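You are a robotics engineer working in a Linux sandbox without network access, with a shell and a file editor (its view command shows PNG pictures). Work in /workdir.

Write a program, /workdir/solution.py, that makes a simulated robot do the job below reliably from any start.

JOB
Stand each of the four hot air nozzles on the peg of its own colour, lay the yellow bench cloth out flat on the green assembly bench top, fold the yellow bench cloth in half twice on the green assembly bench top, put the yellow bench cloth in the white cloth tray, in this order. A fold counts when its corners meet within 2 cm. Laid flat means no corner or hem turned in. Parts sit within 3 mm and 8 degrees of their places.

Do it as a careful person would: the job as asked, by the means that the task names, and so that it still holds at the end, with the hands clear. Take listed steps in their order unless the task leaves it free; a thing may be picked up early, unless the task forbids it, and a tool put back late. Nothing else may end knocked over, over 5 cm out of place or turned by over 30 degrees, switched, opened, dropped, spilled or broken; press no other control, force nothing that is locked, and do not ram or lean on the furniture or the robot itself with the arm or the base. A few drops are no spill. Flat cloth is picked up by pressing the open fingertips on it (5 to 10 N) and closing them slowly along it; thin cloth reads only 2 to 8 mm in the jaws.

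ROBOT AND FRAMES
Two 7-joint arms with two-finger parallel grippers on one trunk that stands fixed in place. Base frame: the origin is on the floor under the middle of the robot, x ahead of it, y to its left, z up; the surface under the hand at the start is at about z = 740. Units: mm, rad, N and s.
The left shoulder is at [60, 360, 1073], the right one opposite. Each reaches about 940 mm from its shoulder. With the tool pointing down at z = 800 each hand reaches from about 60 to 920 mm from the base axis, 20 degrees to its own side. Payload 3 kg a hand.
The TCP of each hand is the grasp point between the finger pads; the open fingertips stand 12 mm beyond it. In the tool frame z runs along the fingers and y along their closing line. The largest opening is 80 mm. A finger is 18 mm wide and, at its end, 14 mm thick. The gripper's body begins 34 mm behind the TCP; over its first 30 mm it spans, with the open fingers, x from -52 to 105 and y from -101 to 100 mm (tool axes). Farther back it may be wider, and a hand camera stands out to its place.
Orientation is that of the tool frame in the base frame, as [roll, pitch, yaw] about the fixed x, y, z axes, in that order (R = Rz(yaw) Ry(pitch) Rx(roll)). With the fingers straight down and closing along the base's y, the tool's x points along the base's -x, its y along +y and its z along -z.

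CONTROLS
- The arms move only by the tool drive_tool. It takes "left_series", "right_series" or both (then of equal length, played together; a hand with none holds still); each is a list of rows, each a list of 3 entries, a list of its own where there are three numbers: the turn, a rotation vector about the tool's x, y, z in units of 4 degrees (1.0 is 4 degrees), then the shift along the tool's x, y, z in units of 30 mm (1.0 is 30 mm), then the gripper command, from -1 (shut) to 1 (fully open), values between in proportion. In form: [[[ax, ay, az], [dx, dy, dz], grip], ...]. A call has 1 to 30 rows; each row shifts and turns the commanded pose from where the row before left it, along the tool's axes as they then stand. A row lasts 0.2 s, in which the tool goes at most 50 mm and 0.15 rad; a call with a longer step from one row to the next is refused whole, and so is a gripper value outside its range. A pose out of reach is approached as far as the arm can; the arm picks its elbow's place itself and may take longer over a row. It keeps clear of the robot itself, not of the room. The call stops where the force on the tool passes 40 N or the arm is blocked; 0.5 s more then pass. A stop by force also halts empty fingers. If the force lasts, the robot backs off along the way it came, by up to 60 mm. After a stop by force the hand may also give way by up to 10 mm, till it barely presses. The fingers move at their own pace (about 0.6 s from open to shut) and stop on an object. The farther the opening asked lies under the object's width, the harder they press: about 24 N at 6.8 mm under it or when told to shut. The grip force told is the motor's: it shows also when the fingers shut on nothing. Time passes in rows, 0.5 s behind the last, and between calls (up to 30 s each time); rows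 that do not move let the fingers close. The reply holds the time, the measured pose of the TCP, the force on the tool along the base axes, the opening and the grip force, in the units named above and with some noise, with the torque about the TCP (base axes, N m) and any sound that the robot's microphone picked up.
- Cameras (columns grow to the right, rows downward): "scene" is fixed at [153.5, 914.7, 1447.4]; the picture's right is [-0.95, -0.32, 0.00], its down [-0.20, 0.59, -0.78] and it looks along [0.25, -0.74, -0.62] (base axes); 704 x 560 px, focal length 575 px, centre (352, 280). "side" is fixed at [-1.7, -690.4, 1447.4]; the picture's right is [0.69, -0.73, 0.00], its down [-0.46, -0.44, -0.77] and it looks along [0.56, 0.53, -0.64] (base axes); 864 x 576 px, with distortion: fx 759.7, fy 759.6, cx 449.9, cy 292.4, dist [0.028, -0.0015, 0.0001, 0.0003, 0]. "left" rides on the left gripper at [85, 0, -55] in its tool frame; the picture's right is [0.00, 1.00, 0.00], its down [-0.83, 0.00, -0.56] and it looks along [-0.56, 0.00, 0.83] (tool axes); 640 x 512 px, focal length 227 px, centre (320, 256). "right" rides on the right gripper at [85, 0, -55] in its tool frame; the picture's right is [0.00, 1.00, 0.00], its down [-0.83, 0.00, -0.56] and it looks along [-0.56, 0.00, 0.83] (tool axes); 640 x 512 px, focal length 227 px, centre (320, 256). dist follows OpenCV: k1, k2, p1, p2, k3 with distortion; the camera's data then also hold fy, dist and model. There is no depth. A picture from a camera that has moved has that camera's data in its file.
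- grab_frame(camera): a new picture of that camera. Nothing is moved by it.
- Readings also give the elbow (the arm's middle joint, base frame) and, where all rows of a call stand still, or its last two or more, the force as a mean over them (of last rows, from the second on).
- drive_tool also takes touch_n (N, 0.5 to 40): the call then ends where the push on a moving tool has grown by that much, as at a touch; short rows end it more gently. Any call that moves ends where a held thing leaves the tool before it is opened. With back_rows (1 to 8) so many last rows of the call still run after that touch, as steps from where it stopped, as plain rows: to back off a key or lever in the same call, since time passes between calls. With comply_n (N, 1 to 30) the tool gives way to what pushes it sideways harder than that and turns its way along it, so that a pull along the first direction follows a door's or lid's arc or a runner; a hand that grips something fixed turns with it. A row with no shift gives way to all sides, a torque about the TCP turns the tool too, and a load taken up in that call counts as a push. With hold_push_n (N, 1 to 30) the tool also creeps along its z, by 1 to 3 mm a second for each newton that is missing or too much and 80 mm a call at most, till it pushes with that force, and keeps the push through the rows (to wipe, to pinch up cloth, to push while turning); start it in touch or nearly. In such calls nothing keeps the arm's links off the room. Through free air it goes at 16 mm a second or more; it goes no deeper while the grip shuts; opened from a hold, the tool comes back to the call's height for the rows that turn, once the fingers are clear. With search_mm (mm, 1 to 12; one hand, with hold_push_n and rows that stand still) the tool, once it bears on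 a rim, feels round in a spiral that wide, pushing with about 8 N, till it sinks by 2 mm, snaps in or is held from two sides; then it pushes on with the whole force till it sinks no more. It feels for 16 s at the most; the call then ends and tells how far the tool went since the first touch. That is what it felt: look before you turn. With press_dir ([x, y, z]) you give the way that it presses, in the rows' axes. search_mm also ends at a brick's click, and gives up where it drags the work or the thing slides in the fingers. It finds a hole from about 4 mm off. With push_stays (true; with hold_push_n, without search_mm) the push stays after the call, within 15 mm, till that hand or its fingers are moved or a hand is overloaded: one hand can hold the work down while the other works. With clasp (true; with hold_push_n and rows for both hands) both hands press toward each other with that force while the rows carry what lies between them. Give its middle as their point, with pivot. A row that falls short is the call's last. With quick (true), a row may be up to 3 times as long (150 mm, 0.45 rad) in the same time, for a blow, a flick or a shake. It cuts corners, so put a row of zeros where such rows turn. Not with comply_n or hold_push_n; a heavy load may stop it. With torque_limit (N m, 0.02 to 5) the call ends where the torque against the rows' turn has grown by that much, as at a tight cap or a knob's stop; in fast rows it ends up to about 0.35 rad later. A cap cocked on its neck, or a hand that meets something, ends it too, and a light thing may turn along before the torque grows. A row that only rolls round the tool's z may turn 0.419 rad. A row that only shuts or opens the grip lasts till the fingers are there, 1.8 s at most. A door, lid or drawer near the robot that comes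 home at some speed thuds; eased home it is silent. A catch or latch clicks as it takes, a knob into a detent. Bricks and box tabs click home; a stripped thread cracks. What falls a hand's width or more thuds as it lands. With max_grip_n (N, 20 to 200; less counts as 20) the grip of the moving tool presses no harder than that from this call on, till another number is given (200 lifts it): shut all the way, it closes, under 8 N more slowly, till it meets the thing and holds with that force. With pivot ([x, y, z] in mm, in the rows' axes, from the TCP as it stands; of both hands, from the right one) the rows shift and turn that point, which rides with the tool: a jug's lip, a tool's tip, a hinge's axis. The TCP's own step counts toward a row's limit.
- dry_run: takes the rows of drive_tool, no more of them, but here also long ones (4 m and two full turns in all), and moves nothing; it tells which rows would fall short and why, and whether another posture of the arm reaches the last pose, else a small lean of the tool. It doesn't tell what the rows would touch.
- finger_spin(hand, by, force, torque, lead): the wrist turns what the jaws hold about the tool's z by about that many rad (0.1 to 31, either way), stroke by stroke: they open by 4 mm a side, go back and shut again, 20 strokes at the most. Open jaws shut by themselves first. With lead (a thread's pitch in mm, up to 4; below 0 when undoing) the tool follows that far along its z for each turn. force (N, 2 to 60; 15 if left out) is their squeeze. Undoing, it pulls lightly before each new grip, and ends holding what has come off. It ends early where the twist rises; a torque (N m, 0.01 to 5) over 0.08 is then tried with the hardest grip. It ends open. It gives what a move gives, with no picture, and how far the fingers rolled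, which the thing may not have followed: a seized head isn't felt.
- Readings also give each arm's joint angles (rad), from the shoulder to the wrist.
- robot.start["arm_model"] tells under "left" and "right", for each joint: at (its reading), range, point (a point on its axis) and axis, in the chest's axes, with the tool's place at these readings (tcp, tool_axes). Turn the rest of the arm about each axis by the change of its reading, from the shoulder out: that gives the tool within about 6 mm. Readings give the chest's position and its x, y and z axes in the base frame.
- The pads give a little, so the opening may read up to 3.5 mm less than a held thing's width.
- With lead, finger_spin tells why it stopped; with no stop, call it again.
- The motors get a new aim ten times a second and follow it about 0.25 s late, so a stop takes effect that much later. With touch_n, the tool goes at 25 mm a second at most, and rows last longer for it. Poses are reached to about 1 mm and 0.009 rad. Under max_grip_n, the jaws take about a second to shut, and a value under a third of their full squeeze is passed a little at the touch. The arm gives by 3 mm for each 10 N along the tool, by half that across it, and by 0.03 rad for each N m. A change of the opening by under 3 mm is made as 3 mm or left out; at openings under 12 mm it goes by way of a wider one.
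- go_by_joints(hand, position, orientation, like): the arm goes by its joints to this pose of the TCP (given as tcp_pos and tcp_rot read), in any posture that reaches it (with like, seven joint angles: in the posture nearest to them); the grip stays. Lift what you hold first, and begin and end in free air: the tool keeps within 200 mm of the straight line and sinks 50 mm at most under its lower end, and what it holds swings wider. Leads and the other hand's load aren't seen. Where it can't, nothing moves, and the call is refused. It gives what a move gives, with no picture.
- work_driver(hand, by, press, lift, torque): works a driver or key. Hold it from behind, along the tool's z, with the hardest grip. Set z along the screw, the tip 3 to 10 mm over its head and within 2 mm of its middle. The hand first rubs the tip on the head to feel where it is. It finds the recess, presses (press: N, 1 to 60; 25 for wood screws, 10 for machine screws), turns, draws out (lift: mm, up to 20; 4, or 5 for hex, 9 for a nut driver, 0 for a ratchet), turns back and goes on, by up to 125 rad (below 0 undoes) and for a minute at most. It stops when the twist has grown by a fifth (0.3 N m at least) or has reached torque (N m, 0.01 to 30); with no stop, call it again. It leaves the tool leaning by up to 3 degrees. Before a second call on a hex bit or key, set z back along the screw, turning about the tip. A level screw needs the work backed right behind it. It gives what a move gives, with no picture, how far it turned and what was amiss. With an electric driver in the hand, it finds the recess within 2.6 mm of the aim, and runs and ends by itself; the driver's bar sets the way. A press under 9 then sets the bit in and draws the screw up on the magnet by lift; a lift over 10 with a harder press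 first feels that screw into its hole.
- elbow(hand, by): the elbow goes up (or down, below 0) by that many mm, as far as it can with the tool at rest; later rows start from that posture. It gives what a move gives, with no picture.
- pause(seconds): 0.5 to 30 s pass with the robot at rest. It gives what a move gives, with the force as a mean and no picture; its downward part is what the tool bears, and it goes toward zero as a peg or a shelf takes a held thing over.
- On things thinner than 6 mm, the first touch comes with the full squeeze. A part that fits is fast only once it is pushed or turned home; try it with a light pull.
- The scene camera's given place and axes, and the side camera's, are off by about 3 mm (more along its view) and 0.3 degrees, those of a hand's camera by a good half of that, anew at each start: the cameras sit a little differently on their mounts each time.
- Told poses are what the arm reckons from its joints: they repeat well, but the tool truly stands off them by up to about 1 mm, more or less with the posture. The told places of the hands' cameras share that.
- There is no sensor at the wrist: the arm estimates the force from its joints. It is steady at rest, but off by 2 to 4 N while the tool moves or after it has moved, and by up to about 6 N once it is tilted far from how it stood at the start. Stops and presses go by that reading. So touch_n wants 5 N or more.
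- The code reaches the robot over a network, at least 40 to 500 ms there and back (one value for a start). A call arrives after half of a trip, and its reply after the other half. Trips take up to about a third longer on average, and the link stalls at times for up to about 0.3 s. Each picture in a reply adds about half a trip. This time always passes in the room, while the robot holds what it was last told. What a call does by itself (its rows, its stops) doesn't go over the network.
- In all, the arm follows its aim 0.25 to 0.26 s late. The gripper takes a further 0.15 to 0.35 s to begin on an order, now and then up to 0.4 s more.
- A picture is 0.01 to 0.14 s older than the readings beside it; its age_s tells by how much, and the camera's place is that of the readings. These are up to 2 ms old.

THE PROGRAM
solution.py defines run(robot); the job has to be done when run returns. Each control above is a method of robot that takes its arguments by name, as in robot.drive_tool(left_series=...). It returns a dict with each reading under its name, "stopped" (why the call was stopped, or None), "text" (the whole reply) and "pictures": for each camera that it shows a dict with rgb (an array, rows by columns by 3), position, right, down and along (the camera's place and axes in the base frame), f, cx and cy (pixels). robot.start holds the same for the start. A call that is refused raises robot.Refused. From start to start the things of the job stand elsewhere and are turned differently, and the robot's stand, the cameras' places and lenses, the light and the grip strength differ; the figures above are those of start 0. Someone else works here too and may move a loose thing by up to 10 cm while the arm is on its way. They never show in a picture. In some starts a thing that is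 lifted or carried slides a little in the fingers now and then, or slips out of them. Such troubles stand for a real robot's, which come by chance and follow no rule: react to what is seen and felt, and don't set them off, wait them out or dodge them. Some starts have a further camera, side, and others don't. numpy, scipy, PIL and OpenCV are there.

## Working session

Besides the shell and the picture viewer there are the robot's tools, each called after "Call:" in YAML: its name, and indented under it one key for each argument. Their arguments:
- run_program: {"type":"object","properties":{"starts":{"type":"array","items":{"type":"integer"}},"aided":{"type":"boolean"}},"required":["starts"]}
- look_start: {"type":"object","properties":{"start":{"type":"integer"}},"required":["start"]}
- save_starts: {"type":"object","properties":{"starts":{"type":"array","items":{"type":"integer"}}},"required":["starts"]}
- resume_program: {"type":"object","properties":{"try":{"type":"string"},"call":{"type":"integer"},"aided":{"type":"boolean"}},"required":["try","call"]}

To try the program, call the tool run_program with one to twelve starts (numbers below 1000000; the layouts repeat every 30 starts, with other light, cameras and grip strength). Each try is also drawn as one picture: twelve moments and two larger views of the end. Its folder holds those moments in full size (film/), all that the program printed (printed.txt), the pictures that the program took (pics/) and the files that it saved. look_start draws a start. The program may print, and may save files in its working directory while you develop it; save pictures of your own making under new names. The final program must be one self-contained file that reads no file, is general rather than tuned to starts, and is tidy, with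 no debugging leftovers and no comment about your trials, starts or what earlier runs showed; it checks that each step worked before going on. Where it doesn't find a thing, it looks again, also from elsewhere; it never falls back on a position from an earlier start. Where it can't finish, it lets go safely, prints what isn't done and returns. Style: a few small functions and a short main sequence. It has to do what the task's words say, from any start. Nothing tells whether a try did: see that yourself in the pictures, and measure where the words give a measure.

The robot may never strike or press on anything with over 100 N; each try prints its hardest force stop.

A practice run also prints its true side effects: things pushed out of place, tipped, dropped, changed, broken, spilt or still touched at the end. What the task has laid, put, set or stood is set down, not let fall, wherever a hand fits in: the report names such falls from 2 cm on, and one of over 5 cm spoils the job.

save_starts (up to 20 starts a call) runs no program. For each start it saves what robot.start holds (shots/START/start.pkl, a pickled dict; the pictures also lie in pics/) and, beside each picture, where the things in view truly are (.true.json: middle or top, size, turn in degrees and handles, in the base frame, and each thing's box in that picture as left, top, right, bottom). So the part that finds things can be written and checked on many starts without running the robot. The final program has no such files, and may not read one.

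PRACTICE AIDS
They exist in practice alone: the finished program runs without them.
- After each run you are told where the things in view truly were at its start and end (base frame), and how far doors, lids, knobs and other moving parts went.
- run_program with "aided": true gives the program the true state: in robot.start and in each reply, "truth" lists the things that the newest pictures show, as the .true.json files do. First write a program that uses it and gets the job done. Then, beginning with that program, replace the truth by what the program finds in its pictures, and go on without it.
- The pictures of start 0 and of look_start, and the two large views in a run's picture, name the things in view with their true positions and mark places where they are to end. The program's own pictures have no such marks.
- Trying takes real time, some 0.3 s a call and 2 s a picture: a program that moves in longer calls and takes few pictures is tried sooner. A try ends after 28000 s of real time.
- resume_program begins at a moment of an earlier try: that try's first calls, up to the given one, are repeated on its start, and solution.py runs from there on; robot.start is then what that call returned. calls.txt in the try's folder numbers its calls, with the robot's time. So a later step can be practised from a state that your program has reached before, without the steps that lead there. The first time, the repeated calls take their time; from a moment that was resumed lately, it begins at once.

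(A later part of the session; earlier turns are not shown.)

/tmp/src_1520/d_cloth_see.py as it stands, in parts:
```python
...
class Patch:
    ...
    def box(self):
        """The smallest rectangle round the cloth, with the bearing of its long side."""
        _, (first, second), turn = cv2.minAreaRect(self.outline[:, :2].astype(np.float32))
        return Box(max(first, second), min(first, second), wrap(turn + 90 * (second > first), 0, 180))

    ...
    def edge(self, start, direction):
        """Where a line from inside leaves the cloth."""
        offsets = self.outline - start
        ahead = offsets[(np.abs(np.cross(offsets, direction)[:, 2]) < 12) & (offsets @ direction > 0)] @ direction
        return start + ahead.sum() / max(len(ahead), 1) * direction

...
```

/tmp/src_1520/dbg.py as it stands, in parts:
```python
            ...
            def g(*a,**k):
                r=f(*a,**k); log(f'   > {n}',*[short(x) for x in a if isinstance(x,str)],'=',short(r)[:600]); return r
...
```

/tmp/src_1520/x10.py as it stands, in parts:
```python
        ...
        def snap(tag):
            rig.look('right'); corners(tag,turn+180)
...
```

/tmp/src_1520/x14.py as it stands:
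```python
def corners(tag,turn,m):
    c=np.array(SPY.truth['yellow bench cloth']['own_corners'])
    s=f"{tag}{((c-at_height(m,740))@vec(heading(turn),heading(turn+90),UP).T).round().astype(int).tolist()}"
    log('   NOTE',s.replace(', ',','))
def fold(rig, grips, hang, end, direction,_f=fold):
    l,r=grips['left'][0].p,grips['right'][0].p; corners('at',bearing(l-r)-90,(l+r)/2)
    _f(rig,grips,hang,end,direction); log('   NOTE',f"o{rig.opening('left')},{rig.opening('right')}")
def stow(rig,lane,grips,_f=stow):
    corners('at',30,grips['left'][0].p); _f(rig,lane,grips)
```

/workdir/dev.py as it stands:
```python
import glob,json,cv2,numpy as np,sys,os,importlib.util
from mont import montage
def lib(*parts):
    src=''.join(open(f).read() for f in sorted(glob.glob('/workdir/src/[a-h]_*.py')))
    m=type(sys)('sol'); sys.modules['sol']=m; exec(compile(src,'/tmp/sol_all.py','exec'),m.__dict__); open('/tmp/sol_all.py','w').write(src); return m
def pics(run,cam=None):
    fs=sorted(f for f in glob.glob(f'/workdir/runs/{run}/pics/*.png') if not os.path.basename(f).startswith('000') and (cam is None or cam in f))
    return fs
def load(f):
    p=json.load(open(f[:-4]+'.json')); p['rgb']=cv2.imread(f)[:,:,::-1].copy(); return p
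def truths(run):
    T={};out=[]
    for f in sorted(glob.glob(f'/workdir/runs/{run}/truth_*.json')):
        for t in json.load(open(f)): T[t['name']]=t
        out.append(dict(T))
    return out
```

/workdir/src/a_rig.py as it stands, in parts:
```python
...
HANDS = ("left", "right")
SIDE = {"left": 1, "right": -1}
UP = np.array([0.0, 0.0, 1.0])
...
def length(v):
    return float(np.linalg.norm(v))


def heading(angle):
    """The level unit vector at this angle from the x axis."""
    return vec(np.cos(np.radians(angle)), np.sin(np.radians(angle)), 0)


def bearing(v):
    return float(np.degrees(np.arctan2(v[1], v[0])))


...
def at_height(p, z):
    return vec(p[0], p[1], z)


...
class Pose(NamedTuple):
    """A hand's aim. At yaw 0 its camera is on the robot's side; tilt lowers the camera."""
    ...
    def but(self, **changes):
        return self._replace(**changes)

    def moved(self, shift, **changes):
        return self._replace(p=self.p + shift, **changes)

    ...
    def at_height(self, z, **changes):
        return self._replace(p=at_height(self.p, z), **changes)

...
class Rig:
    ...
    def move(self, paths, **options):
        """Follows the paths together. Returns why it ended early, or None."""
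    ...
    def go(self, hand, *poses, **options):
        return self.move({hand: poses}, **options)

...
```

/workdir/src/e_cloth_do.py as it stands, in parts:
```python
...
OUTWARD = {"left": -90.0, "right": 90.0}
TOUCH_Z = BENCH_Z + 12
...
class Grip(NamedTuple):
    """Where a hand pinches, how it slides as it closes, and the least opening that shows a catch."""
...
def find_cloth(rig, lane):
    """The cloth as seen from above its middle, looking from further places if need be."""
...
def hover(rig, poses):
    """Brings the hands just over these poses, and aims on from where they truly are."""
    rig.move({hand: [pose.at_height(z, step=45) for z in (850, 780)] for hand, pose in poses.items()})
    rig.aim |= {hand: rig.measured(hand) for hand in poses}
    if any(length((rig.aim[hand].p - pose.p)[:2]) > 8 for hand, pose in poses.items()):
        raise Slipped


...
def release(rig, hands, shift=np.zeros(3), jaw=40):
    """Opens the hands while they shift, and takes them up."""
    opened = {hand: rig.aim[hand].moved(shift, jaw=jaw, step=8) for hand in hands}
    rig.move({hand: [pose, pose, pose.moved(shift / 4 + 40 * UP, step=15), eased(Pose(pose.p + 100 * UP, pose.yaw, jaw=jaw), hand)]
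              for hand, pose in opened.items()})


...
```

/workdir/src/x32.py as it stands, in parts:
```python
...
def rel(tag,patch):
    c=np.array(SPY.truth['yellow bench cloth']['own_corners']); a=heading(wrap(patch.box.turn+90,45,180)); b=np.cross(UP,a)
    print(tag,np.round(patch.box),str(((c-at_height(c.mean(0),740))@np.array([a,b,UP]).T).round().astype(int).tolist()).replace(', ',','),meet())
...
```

```bash
cd /workdir && cat src/x21.py src/x32.py src/x34.py src/x7.py src/x14.py src/dbg.py mk6.sh; cat src/f_main.py; cat cs.py pf.py
```

```text
LANES={16:(374.,19.4,Tray(593.1,367.8,-14.1)),19:(372.,51.3,Tray(647.5,414.6,6.4)),3:(371.,48.3,Tray(594.5,396.4,-1.7)),12:(374.,29,Tray(658.8,393,17.7)),7:(372.,32.5,Tray(597.9,387.9,-11.6)),10:(350.,-75.2,Tray(469,276.1,-13.8)),20:(371.,20.2,Tray(555.6,372,16.2)),22:(350.,-62.5,Tray(525.6,291.4,-7.3)),4:(373.,34.5,Tray(584,384.5,8))}
def show(rig,lane):
    patch=find_cloth(rig,lane); print(np.round(patch.box),len(patch.cells),meet())
    return patch
def snap(rig,tag,turn,m,cam='right'):
    rig.robot.grab_frame(camera=cam); c=np.array(SPY.truth['yellow bench cloth']['own_corners'])
    print(tag,str(((c-at_height(m,740))@vec(heading(turn),heading(turn+90),UP).T).round().astype(int).tolist()).replace(', ',','),rig.opening('left'),rig.opening('right'))
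def variant():
    import os
    for k in range(99):
        try: os.mkdir(f'/workdir/lock/{START}_{k}'); return k
        except FileExistsError: pass
def run(robot):
    global START
    spy=Spy(robot); spy.cloth_on=True; rig=Rig(spy); patch=cloth_patch(View(robot.start['pictures']['left']))
    START=min(AMONG,key=lambda s:abs(LANES[s][1]-4-patch.middle[1])); lane=Lane(*LANES[START],np.array([[0,0,-999,1.]]))
    try: experiment(rig,lane,patch)
    except Exception: log(traceback.format_exc()); print(traceback.format_exc()[-300:])
AMONG=(3,)
def rel(tag,patch):
    c=np.array(SPY.truth['yellow bench cloth']['own_corners']); a=heading(wrap(patch.box.turn+90,45,180)); b=np.cross(UP,a)
    print(tag,np.round(patch.box),str(((c-at_height(c.mean(0),740))@np.array([a,b,UP]).T).round().astype(int).tolist()).replace(', ',','),meet())
def finish(rig,lane,t,more=3):
    s=lambda tag:snap(rig,tag,t,hand_line(rig)[0])
    hold(rig, {hand: [rig.aim[hand].moved(25 * UP, step=13)] for hand in HANDS}); rig.aim |= {hand: rig.measured(hand) for hand in HANDS}; rig.look('right')
    middle, span, turn = hand_line(rig)
    places = landing(lane.point(280, 15, 765), heading(30), 150, 50)
    carry_line(rig, span+more, [at_height(middle, places[0][2])], turn, 30); s('hung')
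    carry_line(rig, span+more, places, 30, 30)
    release(rig, HANDS, 8 * heading(30)); patch=find_cloth(rig,lane); rel('fold2',patch); return patch
def shut(rig,hand,push=7):
    rig.go(hand,*[rig.aim[hand]]*4,*[rig.aim[hand].but(jaw=0)]*3,hold_push_n=push)
def fold3(rig,lane,patch,mode='drag',first=14,back=16,second=3,tilt=0,push=7,jaw=36,more=3,pj=36):
    l=middle_grips(patch,12,0)['left']; e=middle_grips(patch,0,0)['right'].pose; way=unit(l.pose.p-e.p); t=bearing(way)-90; m=(l.pose.p+e.p)/2
    s=lambda tag:snap(rig,tag,t,m); r=e.moved(first*way,jaw=pj)
    hover(rig,{'left':l.pose,'right':r}); s('at'); rig.move({'left':[l.pose.at_height(760,step=8)],'right':[r.at_height(760,step=8)]},touch_n=12)
    if mode=='drag':
        p=rig.aim['right']; rig.go('right',*[p]*4,p.moved(back*way,step=4),hold_push_n=5); ups=[rig.aim['right'].at_height(766)]
    else:
        shut(rig,'right'); print('first',rig.opening('right')); p=r.at_height(759,jaw=0,step=5); ups=[p,p.moved(back*way),*[p.moved(back*way,jaw=jaw)]*2]
    g=e.moved(second*way,jaw=jaw,tilt=tilt,step=8).at_height(762+tilt/8)
    rig.go('right',*ups,g,g); s('peeled')
    shut(rig,'right',push); s('got'); shut(rig,'left')
    return finish(rig,lane,t,more)
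def experiment(rig,lane,patch):
    f,w=V[variant()]; print(f.__name__,w); f(rig,lane,patch,**w)
def fold4(rig,lane,patch,first=2,back=15,tilt=15,jaw=36,j1=36,more=3,push=7,pre=0,ret=0):
    l=middle_grips(patch,12,0)['left']; e=middle_grips(patch,0,0)['right'].pose; way=unit(l.pose.p-e.p); t=bearing(way)-90; m=(l.pose.p+e.p)/2
    s=lambda tag:snap(rig,tag,t,m); r=tipped(e.moved(first*way,jaw=j1),pre)
    hover(rig,{'left':l.pose,'right':r}); rig.move({'left':[l.pose.at_height(760,step=8)],'right':[r.at_height(760,step=8)]},touch_n=12)
    shut(rig,'right'); s('first')
    p=rig.aim['right'].moved(5*UP,step=6); q=tipped(p.moved(back*way),tilt)
    rig.go('right',p,q); s('back')
    rig.go('right',*[q]*4,q.but(jaw=jaw),q.but(jaw=jaw),hold_push_n=push); s('open')
    shut(rig,'right',push); s('got'); shut(rig,'left')
    rig.go('right',tipped(rig.aim['right'].moved(4*UP),0).but(step=8))
    return finish(rig,lane,t,more)
def fold5(rig,lane,patch,first=5,back=12,tilt=22,jaw=36,j1=36,more=3,push=7,rejaw=24,rez=757,inset=11,regrip=True):
    l=middle_grips(patch,12,0)['left']; e=middle_grips(patch,0,0)['right'].pose; way=unit(l.pose.p-e.p); t=bearing(way)-90; m=(l.pose.p+e.p)/2
    s=lambda tag:snap(rig,tag,t,m); r=e.moved(first*way,jaw=j1)
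    hover(rig,{'left':l.pose,'right':r}); rig.move({'left':[l.pose.at_height(760,step=8)],'right':[r.at_height(760,step=8)]},touch_n=12)
    shut(rig,'right')
    p=rig.aim['right'].moved(5*UP,step=6); q=tipped(p.moved(back*way),tilt)
    rig.go('right',p,q,*[q]*4,q.but(jaw=jaw),q.but(jaw=jaw),hold_push_n=push) if 0 else rig.go('right',p,q)
    rig.go('right',*[q]*4,q.but(jaw=jaw),q.but(jaw=jaw),hold_push_n=push); s('open')
    shut(rig,'right',push); s('got')
    rig.go('right',tipped(rig.aim['right'].moved(5*UP),0).but(step=8)); rig.aim['right']=rig.measured('right')
    if regrip:
        g=e.moved(inset*way,jaw=rejaw,step=6).at_height(rez)
        rig.go('right',*[rig.aim['right'].but(jaw=rejaw)]*2,g,g); s('free'); rig.go('right',*[g.but(jaw=0)]*2); s('regrip')
    shut(rig,'left')
    return finish(rig,lane,t,more)
import sys
def announce(*names):
    for n in names:
        def wrapf(f,n=n):
            def g(*a,**k):
                log(f"STEP {n} t={SPY.last['t']} #{SPY.n}",*[short(x) for x in a if isinstance(x,(str,int,float))]); return f(*a,**k)
            return g
        globals()[n]=wrapf(globals()[n])
def meet():
    t=SPY.truth.get('yellow bench cloth')
    if not t or 'own_corners' not in t: return ''
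    c=np.array(t['own_corners']); d=np.linalg.norm(c[:,None]-c,axis=-1)[np.triu_indices(4,1)]
    return 'meet '+str(np.sort(d).round().astype(int).tolist())
_fc,_pd=find_cloth,put_down
def find_cloth(rig,lane):
    SPY.cloth_on=True; SPY.noz_on=False
    p=_fc(rig,lane)
    log('   SEE box',short(np.array(p.box)),'mid',short(p.middle[:2]),'area',len(p.cells),'blunt','/'.join(str(round(p.bluntness(c))) for c in p.quad.reshape(4,3)),'flaw','/'.join(str(round(s[0])) for s in p.sides()),'L',short(np.linalg.norm(p.quad[1]-p.quad[0],axis=-1)),'W',short(np.linalg.norm(p.quad[:,1]-p.quad[:,0],axis=-1)),[i for i in range(3) if p.is_folded(i)],'FLAT'*int(p.is_flat()),meet(),SPY.truth.get('yellow bench cloth',{}).get('lies_open'))
    if SPY.last['t']>CAP: raise Trouble('cap')
    return p
def put_down(*a):
    if sys.exc_info()[0]: log('SLIPPED',where())
    return _pd(*a)
trace('find_rack','find_nozzle','look_closely','best_grasp','lower_until_touch','put_aside')
announce('rack_nozzles','put_cloth_away','take_diagonal','take_short_hem','spread','sweep_open','smooth','fold_once','fold_again','stow','withdraw')
_fl=find_lane
def find_lane(rig,site):
    l=_fl(rig,site); log('   NOTE lane',short(l[:3])); return l
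_tt=take_tip
def take_tip(rig,*a):
    h=_tt(rig,*a); log('   NOTE',h[0]+str(round(hand_line(rig)[1]) if rig.holds(OTHER[h]) else '')); return h
_pi=pinch
def pinch(rig,grips):
    try: _pi(rig,grips)
    finally: log('   NOTE','p'+'+'.join(f"{g.pose.jaw:.0f}:{rig.opening(h):.0f}" for h,g in grips.items()))
CAP=9999; NOZ=True
_rn=rack_nozzles
def rack_nozzles(rig,site): return _rn(rig,site) if NOZ else site
def calibrate(rig,rack,_c=calibrate): NOZ and _c(rig,rack)
final_run=run
def run(robot):
    spy=Spy(robot); spy.noz_on=True
    try: final_run(spy)
    except Exception: log(traceback.format_exc()); print(traceback.format_exc()[-400:])
def fold(rig, grips, hang, end, direction,_f=fold):
    _f(rig,grips,hang,end,direction)
def nip(rig,hand,grip,_f=nip):
    n=SPY.n
    try: _f(rig,hand,grip)
    finally: log('   NOTE',f"{hand[0]}{rig.opening(hand)}"+'*'*(SPY.n-n-1))
def pinch(rig,grips): _pi(rig,grips)


# ---- development only
import time, pickle, json, traceback
T0=time.time(); LOG=open('log.txt','w'); SPY=None
def log(*a): print(*a,file=LOG,flush=True)
def why(t):
    if not t: return ''
    for k,v in (('changed by as much','TOUCH'),('left the tool','LEFT-TOOL'),('passed its limit','FORCE-STOP'),('it sank','SANK')):
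        if k in t: return v+t[10:18]
    return t[:120]
def short(x):
    if isinstance(x,np.ndarray): return str(np.round(x,2 if abs(x).max()<1.01 else 1).tolist()) if x.size<=24 else f'arr{x.shape}'
    if isinstance(x,(float,np.floating)): return f'{x:.1f}'
    if isinstance(x,dict): return '{'+', '.join(f'{k}:{short(v)}' for k,v in x.items())+'}'
    if isinstance(x,(list,tuple)): return (type(x).__name__ if hasattr(x,'_fields') else '')+'('+', '.join(map(short,x))+')'
    if isinstance(x,(str,int,bool,np.bool_,np.integer,type(None))): return str(x)
    return type(x).__name__
def trace(*names):
    for n in names:
        def wrapf(f,n=n):
            def g(*a,**k):
                r=f(*a,**k); log(f'   > {n}',*[short(x) for x in a if isinstance(x,str)],'=',short(r)[:600]); return r
            return g
        globals()[n]=wrapf(globals()[n])
def where(): return ' < '.join(f'{f.name}:{f.lineno}' for f in traceback.extract_tb(__import__('sys').exc_info()[2])[::-1] if f.name not in('g','run'))
class Spy:
    cloth_on=False; noz_on=False
    def __init__(s,robot):
        global SPY; SPY=s
        s.r=robot; s.Refused=robot.Refused; s.start=robot.start; s.truth={}; s.n=0
        if 'left_tcp_pos' not in s.start: s.start=robot.pause(seconds=0.5)
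        s.last=s.start; s.note(robot.start)
    def note(s,rep):
        for t in rep.get('truth') or []: s.truth[t['name']]=t
    def __getattr__(s,name):
        f=getattr(s.r,name)
        def call(**kw):
            rep=f(**kw); s.n+=1; s.note(rep)
            if name=='grab_frame':
                tr=rep.get('truth') or []
                log(f"[{time.time()-T0:4.0f}] #{s.n} pic {kw['camera']}",*[f"cloth {np.array(t['own_corners']).astype(int).tolist()} {t['lies_open']}" for t in tr if 'own_corners' in t and s.cloth_on],*[f"{t['name'][:3]} {np.array(t['centre']).astype(int).tolist()} t{t['tilt']}" for t in tr if t['name'].endswith('nozzle') and s.noz_on])
                if tr: json.dump(tr,open(f'truth_{s.n:03d}.json','w'))
            elif name=='dry_run':
                if 'every row is in reach' not in rep: log(f"#{s.n} dry:",rep['text'][:200].replace('\n',' '))
            else:
                s.last=rep
                hands=[h for h in HANDS if h+'_series' in kw or kw.get('hand')==h] or HANDS
                ex={k:v for k,v in rep.items() if k not in('stopped','text','t','truth','pictures','stops so far') and not k.startswith(('stopped in','left_','right_','chest','left joints','right joints'))}
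                log(f"[{time.time()-T0:4.0f}] #{s.n} t={rep['t']} {name[:5]} {why(rep.get('stopped'))}",*[f"|{h[0]} {rep[h+'_tcp_pos']} F{rep[h+'_force']} o{rep[h+'_opening']} q{np.round(rep[h+'_joint angles'],1).tolist()}" for h in hands],ex or '')
            return rep
        return call
#!/bin/sh
# mk6.sh "x7 x14 x15" "extra"
cd /workdir; cat src/[a-h]_*.py src/dbg.py > solution.py; for x in $1; do cat src/$x.py >> solution.py; done; printf "%b\n" "$2" >> solution.py; python3 -m py_compile solution.py; date


# ---------------------------------------------------------------- the job

def withdraw(rig):
    """Sets down anything still held, and takes the open hands up and aside."""
    for hand in HANDS:
        pose = rig.aim[hand] = rig.measured(hand)
        if rig.holds(hand):
            rig.go(hand, eased(Pose(at_height(pose.p, TOUCH_Z + 8), pose.yaw, jaw=0, step=10), hand), touch_n=7)
            release(rig, [hand])
        rig.go(hand, eased(Pose(at_height(rig.aim[hand].p, 980), pose.yaw), hand))


def run(robot):
    rig = Rig(robot)
    undone = ["standing the nozzles on their pegs", "folding the cloth and putting it in the tray"]
    try:
        rig.go("left", Pose(vec(520, 300, 1060), 0, -25))
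        site = rack_nozzles(rig, find_site(rig))
        undone.pop(0)
        put_cloth_away(rig, site)
        undone = ["the last check of the nozzles"]
        rack_nozzles(rig, site)
        print("The job is done.")
    except (Trouble, robot.Refused) as trouble:
        print(f"Not done: {'; '.join(undone)} ({trouble}).")
    withdraw(rig)
# compact cloth summary: python3 cs.py 'RUNGLOB' [from_call]
import sys,glob,re
lo=int(sys.argv[2]) if len(sys.argv)>2 else 0; hi=int(sys.argv[3]) if len(sys.argv)>3 else 9999
for d in sorted(glob.glob('/workdir/runs/'+sys.argv[1])):
    print('==',d.split('/')[-1]); line='';n=0;last=''
    def flush():
        global line
        if line and lo<=n<=hi: print(line)
        line=''
    for l in open(d+'/log.txt'):
        l=l.rstrip(); m=re.match(r'\[ *(\d+)\] #(\d+)',l)
        if m: n=int(m[2]); last=l[:24]
        if l.startswith('   SEE'):
            flush(); l=re.sub(r'(?<!\b0)\.\d(?!\d*$)','',l).replace(', ',','); l=l.replace('   SEE box ','').replace('corners ','c').replace('area ','A')
            if not re.search(r'A(1[012]\d{4}|6\d{4}|3[0-6]\d{3}) ',l): l=re.sub(r' blunt.*(?= \S+$)','',l)
            if not re.search(r'A(12[1-9]\d{3}|6\d{4}|3[0-6]\d{3}) ',l): l=re.sub(r' L \[.*(?= \S+$)','',l)
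            if not re.search(r'A1[012]\d{4} ',l): l=re.sub(r' blunt \S+ flaw \S+','',l)
            line=f'#{n} {l}'
        elif l.startswith('STEP'):
            w=l.split(); 
            line+=' '+w[1].replace('take_','').replace('sweep_open','s')+(':'+w[4].split('.')[0] if len(w)>4 else '')+('/'+w[5][:3] if w[1]=='spread' and len(w)>5 else '')
        elif l.startswith('SLIPPED'): line+=f' SLIP#{n}['+'<'.join(x for x in re.findall(r'(\w+):\d+',l) if x not in('lay_out','put_cloth_away'))+']'
        elif l.startswith('   NOTE') or l.startswith('Traceback'): line+=' '+l.strip().replace(', ',',').replace('NOTE ','')
        elif 'take_tip' in l and l.startswith('   >'): line+=' '+l.split('(')[1][0]+('+' if 'True' in l else '-')
        elif 'FORCE-STOP' in l: line+=f' F#{n}'
        elif 'LEFT-TOOL' in l: line+=f' lost#{n}'
        elif 'out of reach' in l:
            t='J'+re.search(r'joint ([\d, ]+) at',l)[1].replace(' ','') if 'joint' in l else 'arm' if 'other arm' in l else 'far'
            t=' '+re.search(r"'(\w)\w+ hand out",l)[1]+t
            if not line.endswith(t): line+=t
    flush(); print('  ',last)
# python3 pf.py RUNS n [y0,y1,x0,x1] scale : last n right-camera pictures of each run, cropped
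from dev import *
I=[];L=[];n=int(sys.argv[2]); y0,y1,x0,x1=eval(sys.argv[3]) if len(sys.argv)>3 else (200,440,230,410); sc=float(sys.argv[4]) if len(sys.argv)>4 else 1.6
cam=os.environ.get('CAM','right')
for run in sys.argv[1].split(','):
    run=os.path.basename(glob.glob(f'runs/{run}*')[0])
    for f in [f for f in pics(run) if cam in os.path.basename(f)][-n:]:
        im=cv2.imread(f)[y0:y1,x0:x1].astype(np.float32); im=(255*(im/255)**0.6).astype(np.uint8)
        I.append(cv2.resize(im,None,fx=sc,fy=sc,interpolation=cv2.INTER_CUBIC)); L.append(run[:3]+' '+os.path.basename(f)[:5])
montage(I,'view/a.png',int(os.environ.get('COLS',n)),labels=L)
```

```bash
cd /workdir && cat > src/x35.py <<'E'
def edge_grip(hand, place, out, depth=22, roll=2):
    jaw = depth + 10
    pose = Pose(at_height(place - (depth - jaw / 2) * out, TOUCH_Z), bearing(out) + OUTWARD[hand], roll=-SIDE[hand] * roll, jaw=jaw)
    return Grip(pose, (2 - jaw / 2) * out)
def valley(rig,lane,patch,depth=22,roll=2,inset=18,push=10,arch=0.75,over=0,endz=762,sh=12,jaw=32,more=0):
    t=patch.box.turn; out=heading(t); mid=patch.middle; s=lambda tag:snap(rig,tag,t,mid)
    grips={}; ends={}
    for hand in HANDS:
        aside=SIDE[hand]*heading(t+90)
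        far=patch.edge(patch.edge(mid+110*out,aside)-inset*aside,out); near=patch.edge(patch.edge(mid-110*out,aside)-inset*aside,-out)
        grips[hand]=edge_grip(hand,far,out,depth,roll); ends[hand]=near+(depth-2-over)*out
    hover(rig,{h:g.pose for h,g in grips.items()}); s('at')
    rig.move({hand: [grip.pose.at_height(760, step=8)] for hand, grip in grips.items()}, touch_n=12)
    for hand in ('right','left'):
        pose=rig.aim[hand]; g=grips[hand]
        rig.go(hand, *[pose] * 4, *(pose.moved(min(row / 4, 1) * g.slide, jaw=0) for row in range(1, 7)), hold_push_n=push)
    s('got')
    paths={}
    for hand in HANDS:
        a=rig.aim[hand]; b=at_height(ends[hand],endz); R=length(b-a.p)/2
        paths[hand]=[a.but(p=a.p+(b-a.p)*(1-np.cos(w))/2+arch*R*np.sin(w)*UP,roll=0,step=20) for w in np.radians(np.linspace(0,180,13)[1:])]
    rig.move({h:p[:4] for h,p in paths.items()}); s('up')
    rig.move({h:p[4:] for h,p in paths.items()}); s('down')
    release(rig,HANDS,-sh*out,jaw); patch=find_cloth(rig,lane); rel('fold2',patch); return patch
E
rm -rf lock/*; ./mk6.sh "x7 x21 x32 x35" "V=[(valley,dict())]"
```

```text
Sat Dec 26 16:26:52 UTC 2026
```

Call:
resume_program:
  try: "088_start3"
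  call: 94
  aided: true

```text
start 3: the program ran to its end; ended at 254 s after 14 calls; force stops 0; side effects: none; picture: runs/118_start3/film.png
truly, at the start (base frame, mm): fine nozzle middle [532.0, -395.0, 769.0], turned 90.0 degrees; small nozzle middle [430.0, -433.0, 751.0], turned 159.0 degrees; medium nozzle middle [526.0, -256.0, 769.0], turned -178.0 degrees; wide nozzle middle [398.0, -306.0, 752.0], turned 128.0 degrees; yellow bench cloth middle [518.0, 77.0, 763.0], its own corners [[576.0, 89.0, 741.0], [587.0, 11.0, 757.0], [440.0, 18.0, 742.0], [519.0, 198.0, 741.0]], 16% lying open; green assembly bench top top [700.0, 60.0, 740.0], turned -90.0 degrees; white cloth tray top [596.0, 397.0, 744.0], turned 88.0 degrees; nozzle rack middle [585.0, -300.0, 760.0], turned -90.0 degrees; nozzle panel middle [535.0, -300.0, 744.0], turned -90.0 degrees; cloth tray middle [596.0, 397.0, 755.0], turned -92.0 degrees
truly, at the end (base frame, mm): fine nozzle middle [532.0, -395.0, 769.0], turned 90.0 degrees; small nozzle middle [430.0, -433.0, 751.0], turned 159.0 degrees; medium nozzle middle [526.0, -256.0, 769.0], turned -178.0 degrees; wide nozzle middle [398.0, -306.0, 752.0], turned 128.0 degrees; yellow bench cloth middle [480.0, 9.0, 745.0], its own corners [[472.0, -113.0, 741.0], [551.0, 53.0, 759.0], [451.0, -121.0, 749.0], [477.0, -115.0, 743.0]], 28% lying open; green assembly bench top top [700.0, 60.0, 740.0], turned -90.0 degrees; white cloth tray top [596.0, 397.0, 744.0], turned 88.0 degrees; nozzle panel middle [535.0, -300.0, 744.0], turned -90.0 degrees; nozzle rack middle [585.0, -300.0, 760.0], turned -90.0 degrees
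valley {}
at [[-148,-97,1],[150,-101,3],[151,-103,8],[-146,-101,3]] 31.6 32.1
got [[-144,-99,1],[147,-100,3],[131,-103,12],[-140,-104,3]] 2.4 1.6
up [[-144,-99,1],[137,-45,2],[65,-104,91],[-140,-104,3]] 2.4 1.6
down [[-144,-99,0],[9,6,17],[-132,-101,14],[-141,-103,1]] 2.4 1.6
fold2 [216. 179. -62.] [[-32,-27,1],[116,82,19],[-55,-24,9],[-29,-31,3]] meet [6, 24, 27, 184, 185, 201]
```

```bash
cd /workdir && CAM=right COLS=3 python3 pf.py 118 4 150,470,160,480 1.5; grep -v pic runs/118_start3/log.txt | cut -c1-200
```

```text
[   4] #1 t=234.3 drive  |l [630.5, 192.7, 781.1] F[-0.9, -1.3, 0.1] o31.6 q[0.3, 0.6, -0.0, 2.0, 0.1, 0.5, -0.8] |r [712.9, 41.8, 779.1] F[-0.4, 1.6, 0.2] o32.1 q[0.4, 1.2, 0.3, 1.0, -0.3, 1.0, -1.4]
[   6] #3 t=235.8 drive  |l [628.9, 190.6, 759.7] F[0.3, -1.1, 1.7] o31.6 q[0.3, 0.7, -0.0, 2.0, 0.1, 0.5, -0.8] |r [715.4, 40.7, 760.3] F[-0.1, 0.5, 0.9] o32.1 q[0.4, 1.2, 0.3, 1.0, -0.3, 1.0, -1.4] 
[  13] #4 t=238.3 drive  |r [706.0, 35.6, 762.3] F[3.2, 2.4, 10.0] o1.6 q[0.4, 1.1, 0.3, 1.1, -0.3, 1.0, -1.4] 
[  20] #5 t=240.9 drive  |l [619.2, 183.5, 762.2] F[5.4, -1.3, 10.7] o2.4 q[0.3, 0.6, -0.0, 2.0, 0.1, 0.5, -0.8] 
[  28] #7 t=243.3 drive  |l [560.1, 151.3, 842.6] F[1.1, -0.9, -0.6] o2.4 q[0.5, 0.4, -0.1, 2.2, 0.1, 0.5, -0.7] |r [647.6, 1.5, 841.0] F[0.7, 0.6, 0.6] o1.6 q[0.3, 0.8, 0.3, 1.6, -0.3, 0.8, -1.4] 
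[  41] #9 t=247.2 drive  |l [390.5, 53.3, 765.2] F[0.2, 0.0, 16.3] o2.4 q[0.7, 0.4, 0.0, 2.5, -0.0, 0.2, -0.3] |r [476.0, -94.5, 764.5] F[-1.3, 1.4, 15.7] o1.6 q[0.2, 0.5, 0.3, 2.4, -0.4, 0.3, -1.2] 
[  48] #11 t=249.4 drive  |l [378.8, 48.1, 858.8] F[0.5, -1.4, -0.2] o32.4 q[0.7, 0.1, 0.1, 2.6, 0.0, 0.5, -0.3] |r [466.1, -101.4, 857.6] F[1.2, 1.3, -0.5] o31.6 q[0.1, 0.2, 0.5, 2.5, -0.2, 0.5, -1.4
[  50] #12 t=252.0 drive  |r [471.2, -520.9, 998.1] F[0.1, 1.7, 0.0] o79.7 q[-0.4, -0.2, -0.0, 2.5, -0.0, 0.9, -1.9] 
[  52] #13 t=254.0 drive  |l [582.5, 48.0, 1094.3] F[-1.0, -0.4, 0.4] o79.9 q[0.6, 0.2, 0.0, 1.7, -0.1, 1.3, -1.0] 
   SEE box [216.4, 178.7, -61.9] mid [471.5, 0.1] area 34073 blunt 0/5/3/4 flaw 143/145/221/223 L [198.0, 208.5] W [154.1, 160.2] []  meet [6, 24, 27, 184, 185, 201] 0.28
```

```bash
cd /workdir && grep -v pic runs/112_start3/log.txt | cut -c1-200 | head -12;  grep -v pic runs/091*/log.txt | cut -c1-200 | head -12
```

```text
[ 462] #1 t=234.4 drive  |l [500.8, 125.1, 780.1] F[-0.6, -1.5, 0.7] o35.6 q[0.5, 0.4, -0.0, 2.4, 0.0, 0.3, -0.6] |r [592.3, -35.4, 779.7] F[-0.3, 1.7, 0.5] o35.9 q[0.3, 0.7, 0.3, 1.9, -0.3, 0.6, -1.3
[ 465] #3 t=235.9 drive  |l [500.7, 123.9, 759.5] F[0.0, -1.3, 2.0] o35.6 q[0.5, 0.5, -0.0, 2.4, 0.0, 0.3, -0.6] |r [593.2, -35.8, 760.4] F[0.5, 0.8, 0.7] o35.9 q[0.3, 0.7, 0.3, 1.9, -0.4, 0.6, -1.3] 
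[ 469] #4 t=238.1 drive  |r [586.4, -22.8, 755.3] F[1.8, -1.0, 4.1] o35.9 q[0.3, 0.8, 0.3, 1.9, -0.4, 0.6, -1.3] 
[ 473] #5 t=239.8 drive  |r [598.7, -44.7, 760.1] F[-0.8, 1.6, -0.2] o35.9 q[0.2, 0.7, 0.3, 1.9, -0.4, 0.6, -1.3] 
[ 489] #7 t=246.7 drive  |r [600.5, -43.7, 754.5] F[0.4, 0.3, 7.2] o3.8 q[0.3, 0.8, 0.3, 1.9, -0.4, 0.6, -1.3] 
[ 499] #9 t=250.1 drive  |l [501.4, 122.7, 754.6] F[-2.1, -0.3, 6.2] o1.6 q[0.5, 0.5, -0.0, 2.3, 0.0, 0.3, -0.6] 
[ 504] #10 t=251.6 drive  |l [501.2, 124.0, 776.5] F[-0.2, -1.0, 0.0] o1.6 q[0.5, 0.5, -0.0, 2.4, 0.0, 0.3, -0.6] |r [598.6, -45.0, 776.0] F[0.6, 0.5, 0.9] o1.9 q[0.2, 0.7, 0.3, 1.9, -0.3, 0.6, -1.3] 
[ 510] #12 t=253.5 drive  |l [499.9, 125.2, 931.3] F[-0.9, -1.2, -1.0] o1.6 q[0.5, 0.1, 0.0, 2.4, -0.0, 0.7, -0.6] |r [599.2, -46.2, 931.6] F[1.1, 1.4, -0.4] o1.9 q[0.1, 0.4, 0.4, 1.9, -0.2, 0.9, -1.4
[ 526] #14 t=257.7 drive  |l [601.3, 149.0, 765.5] F[-1.6, -0.4, 1.3] o1.6 q[0.4, 0.6, 0.0, 2.1, -0.0, 0.5, -0.7] |r [700.5, -21.8, 764.9] F[-1.6, 1.2, 1.9] o1.9 q[0.3, 1.0, 0.3, 1.4, -0.3, 0.8, -1.4]
[ 530] #15 t=259.9 drive  |l [608.1, 153.6, 865.9] F[0.0, -0.9, 0.3] o40.5 q[0.3, 0.4, 0.0, 2.1, -0.0, 0.6, -0.7] |r [707.7, -18.3, 865.5] F[0.1, 0.5, 0.7] o40.0 q[0.2, 0.8, 0.3, 1.4, -0.3, 1.0, -1.5]
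[ 533] #16 t=263.8 drive  |r [471.9, -518.9, 1000.7] F[-1.2, 1.2, 1.3] o79.9 q[-0.4, -0.2, 0.0, 2.5, 0.0, 0.9, -1.9] 
[ 534] #17 t=265.6 drive  |l [580.3, 48.7, 1101.4] F[0.4, -0.3, 0.2] o79.9 q[0.4, 0.2, 0.1, 1.7, -0.1, 1.3, -0.9] 
[   3] #1 t=151.0 drive  |r [600.8, -63.6, 849.0] F[-0.6, 0.8, -0.5] o43.9 q[0.3, 0.5, 0.2, 2.0, -0.2, 0.7, 0.1] 
[   4] #2 t=152.4 drive  |r [601.3, -63.6, 779.1] F[-1.1, -0.4, 0.8] o43.9 q[0.3, 0.7, 0.2, 1.9, -0.2, 0.6, 0.1] 
[   6] #3 t=153.6 drive  |r [602.8, -63.0, 759.9] F[-0.6, 1.4, 1.0] o43.9 q[0.3, 0.7, 0.2, 1.9, -0.2, 0.5, 0.1] 
[   9] #5 t=155.3 drive  |r [603.5, -63.1, 780.5] F[-1.1, 0.9, 1.0] o43.9 q[0.3, 0.7, 0.2, 1.9, -0.2, 0.6, 0.1] 
[  11] #6 t=156.7 drive  |r [602.0, -62.9, 759.4] F[-0.7, 0.1, 0.7] o43.9 q[0.3, 0.7, 0.2, 1.9, -0.2, 0.5, 0.1] 
[  18] #7 t=159.5 drive  |r [594.6, -46.6, 754.9] F[-0.6, -4.0, 13.5] o3.0 q[0.3, 0.7, 0.2, 1.9, -0.2, 0.5, 0.1] 
[  21] #8 t=160.5 drive  |r [591.5, -46.0, 772.2] F[-1.3, 1.8, -0.4] o3.0 q[0.3, 0.7, 0.2, 1.9, -0.2, 0.6, 0.1] 
   NOTE p44:3
[  27] #10 t=162.4 drive  |r [591.9, -45.5, 810.4] F[-0.1, 0.9, -0.9] o3.0 q[0.3, 0.6, 0.2, 1.9, -0.2, 0.6, 0.1] 
```

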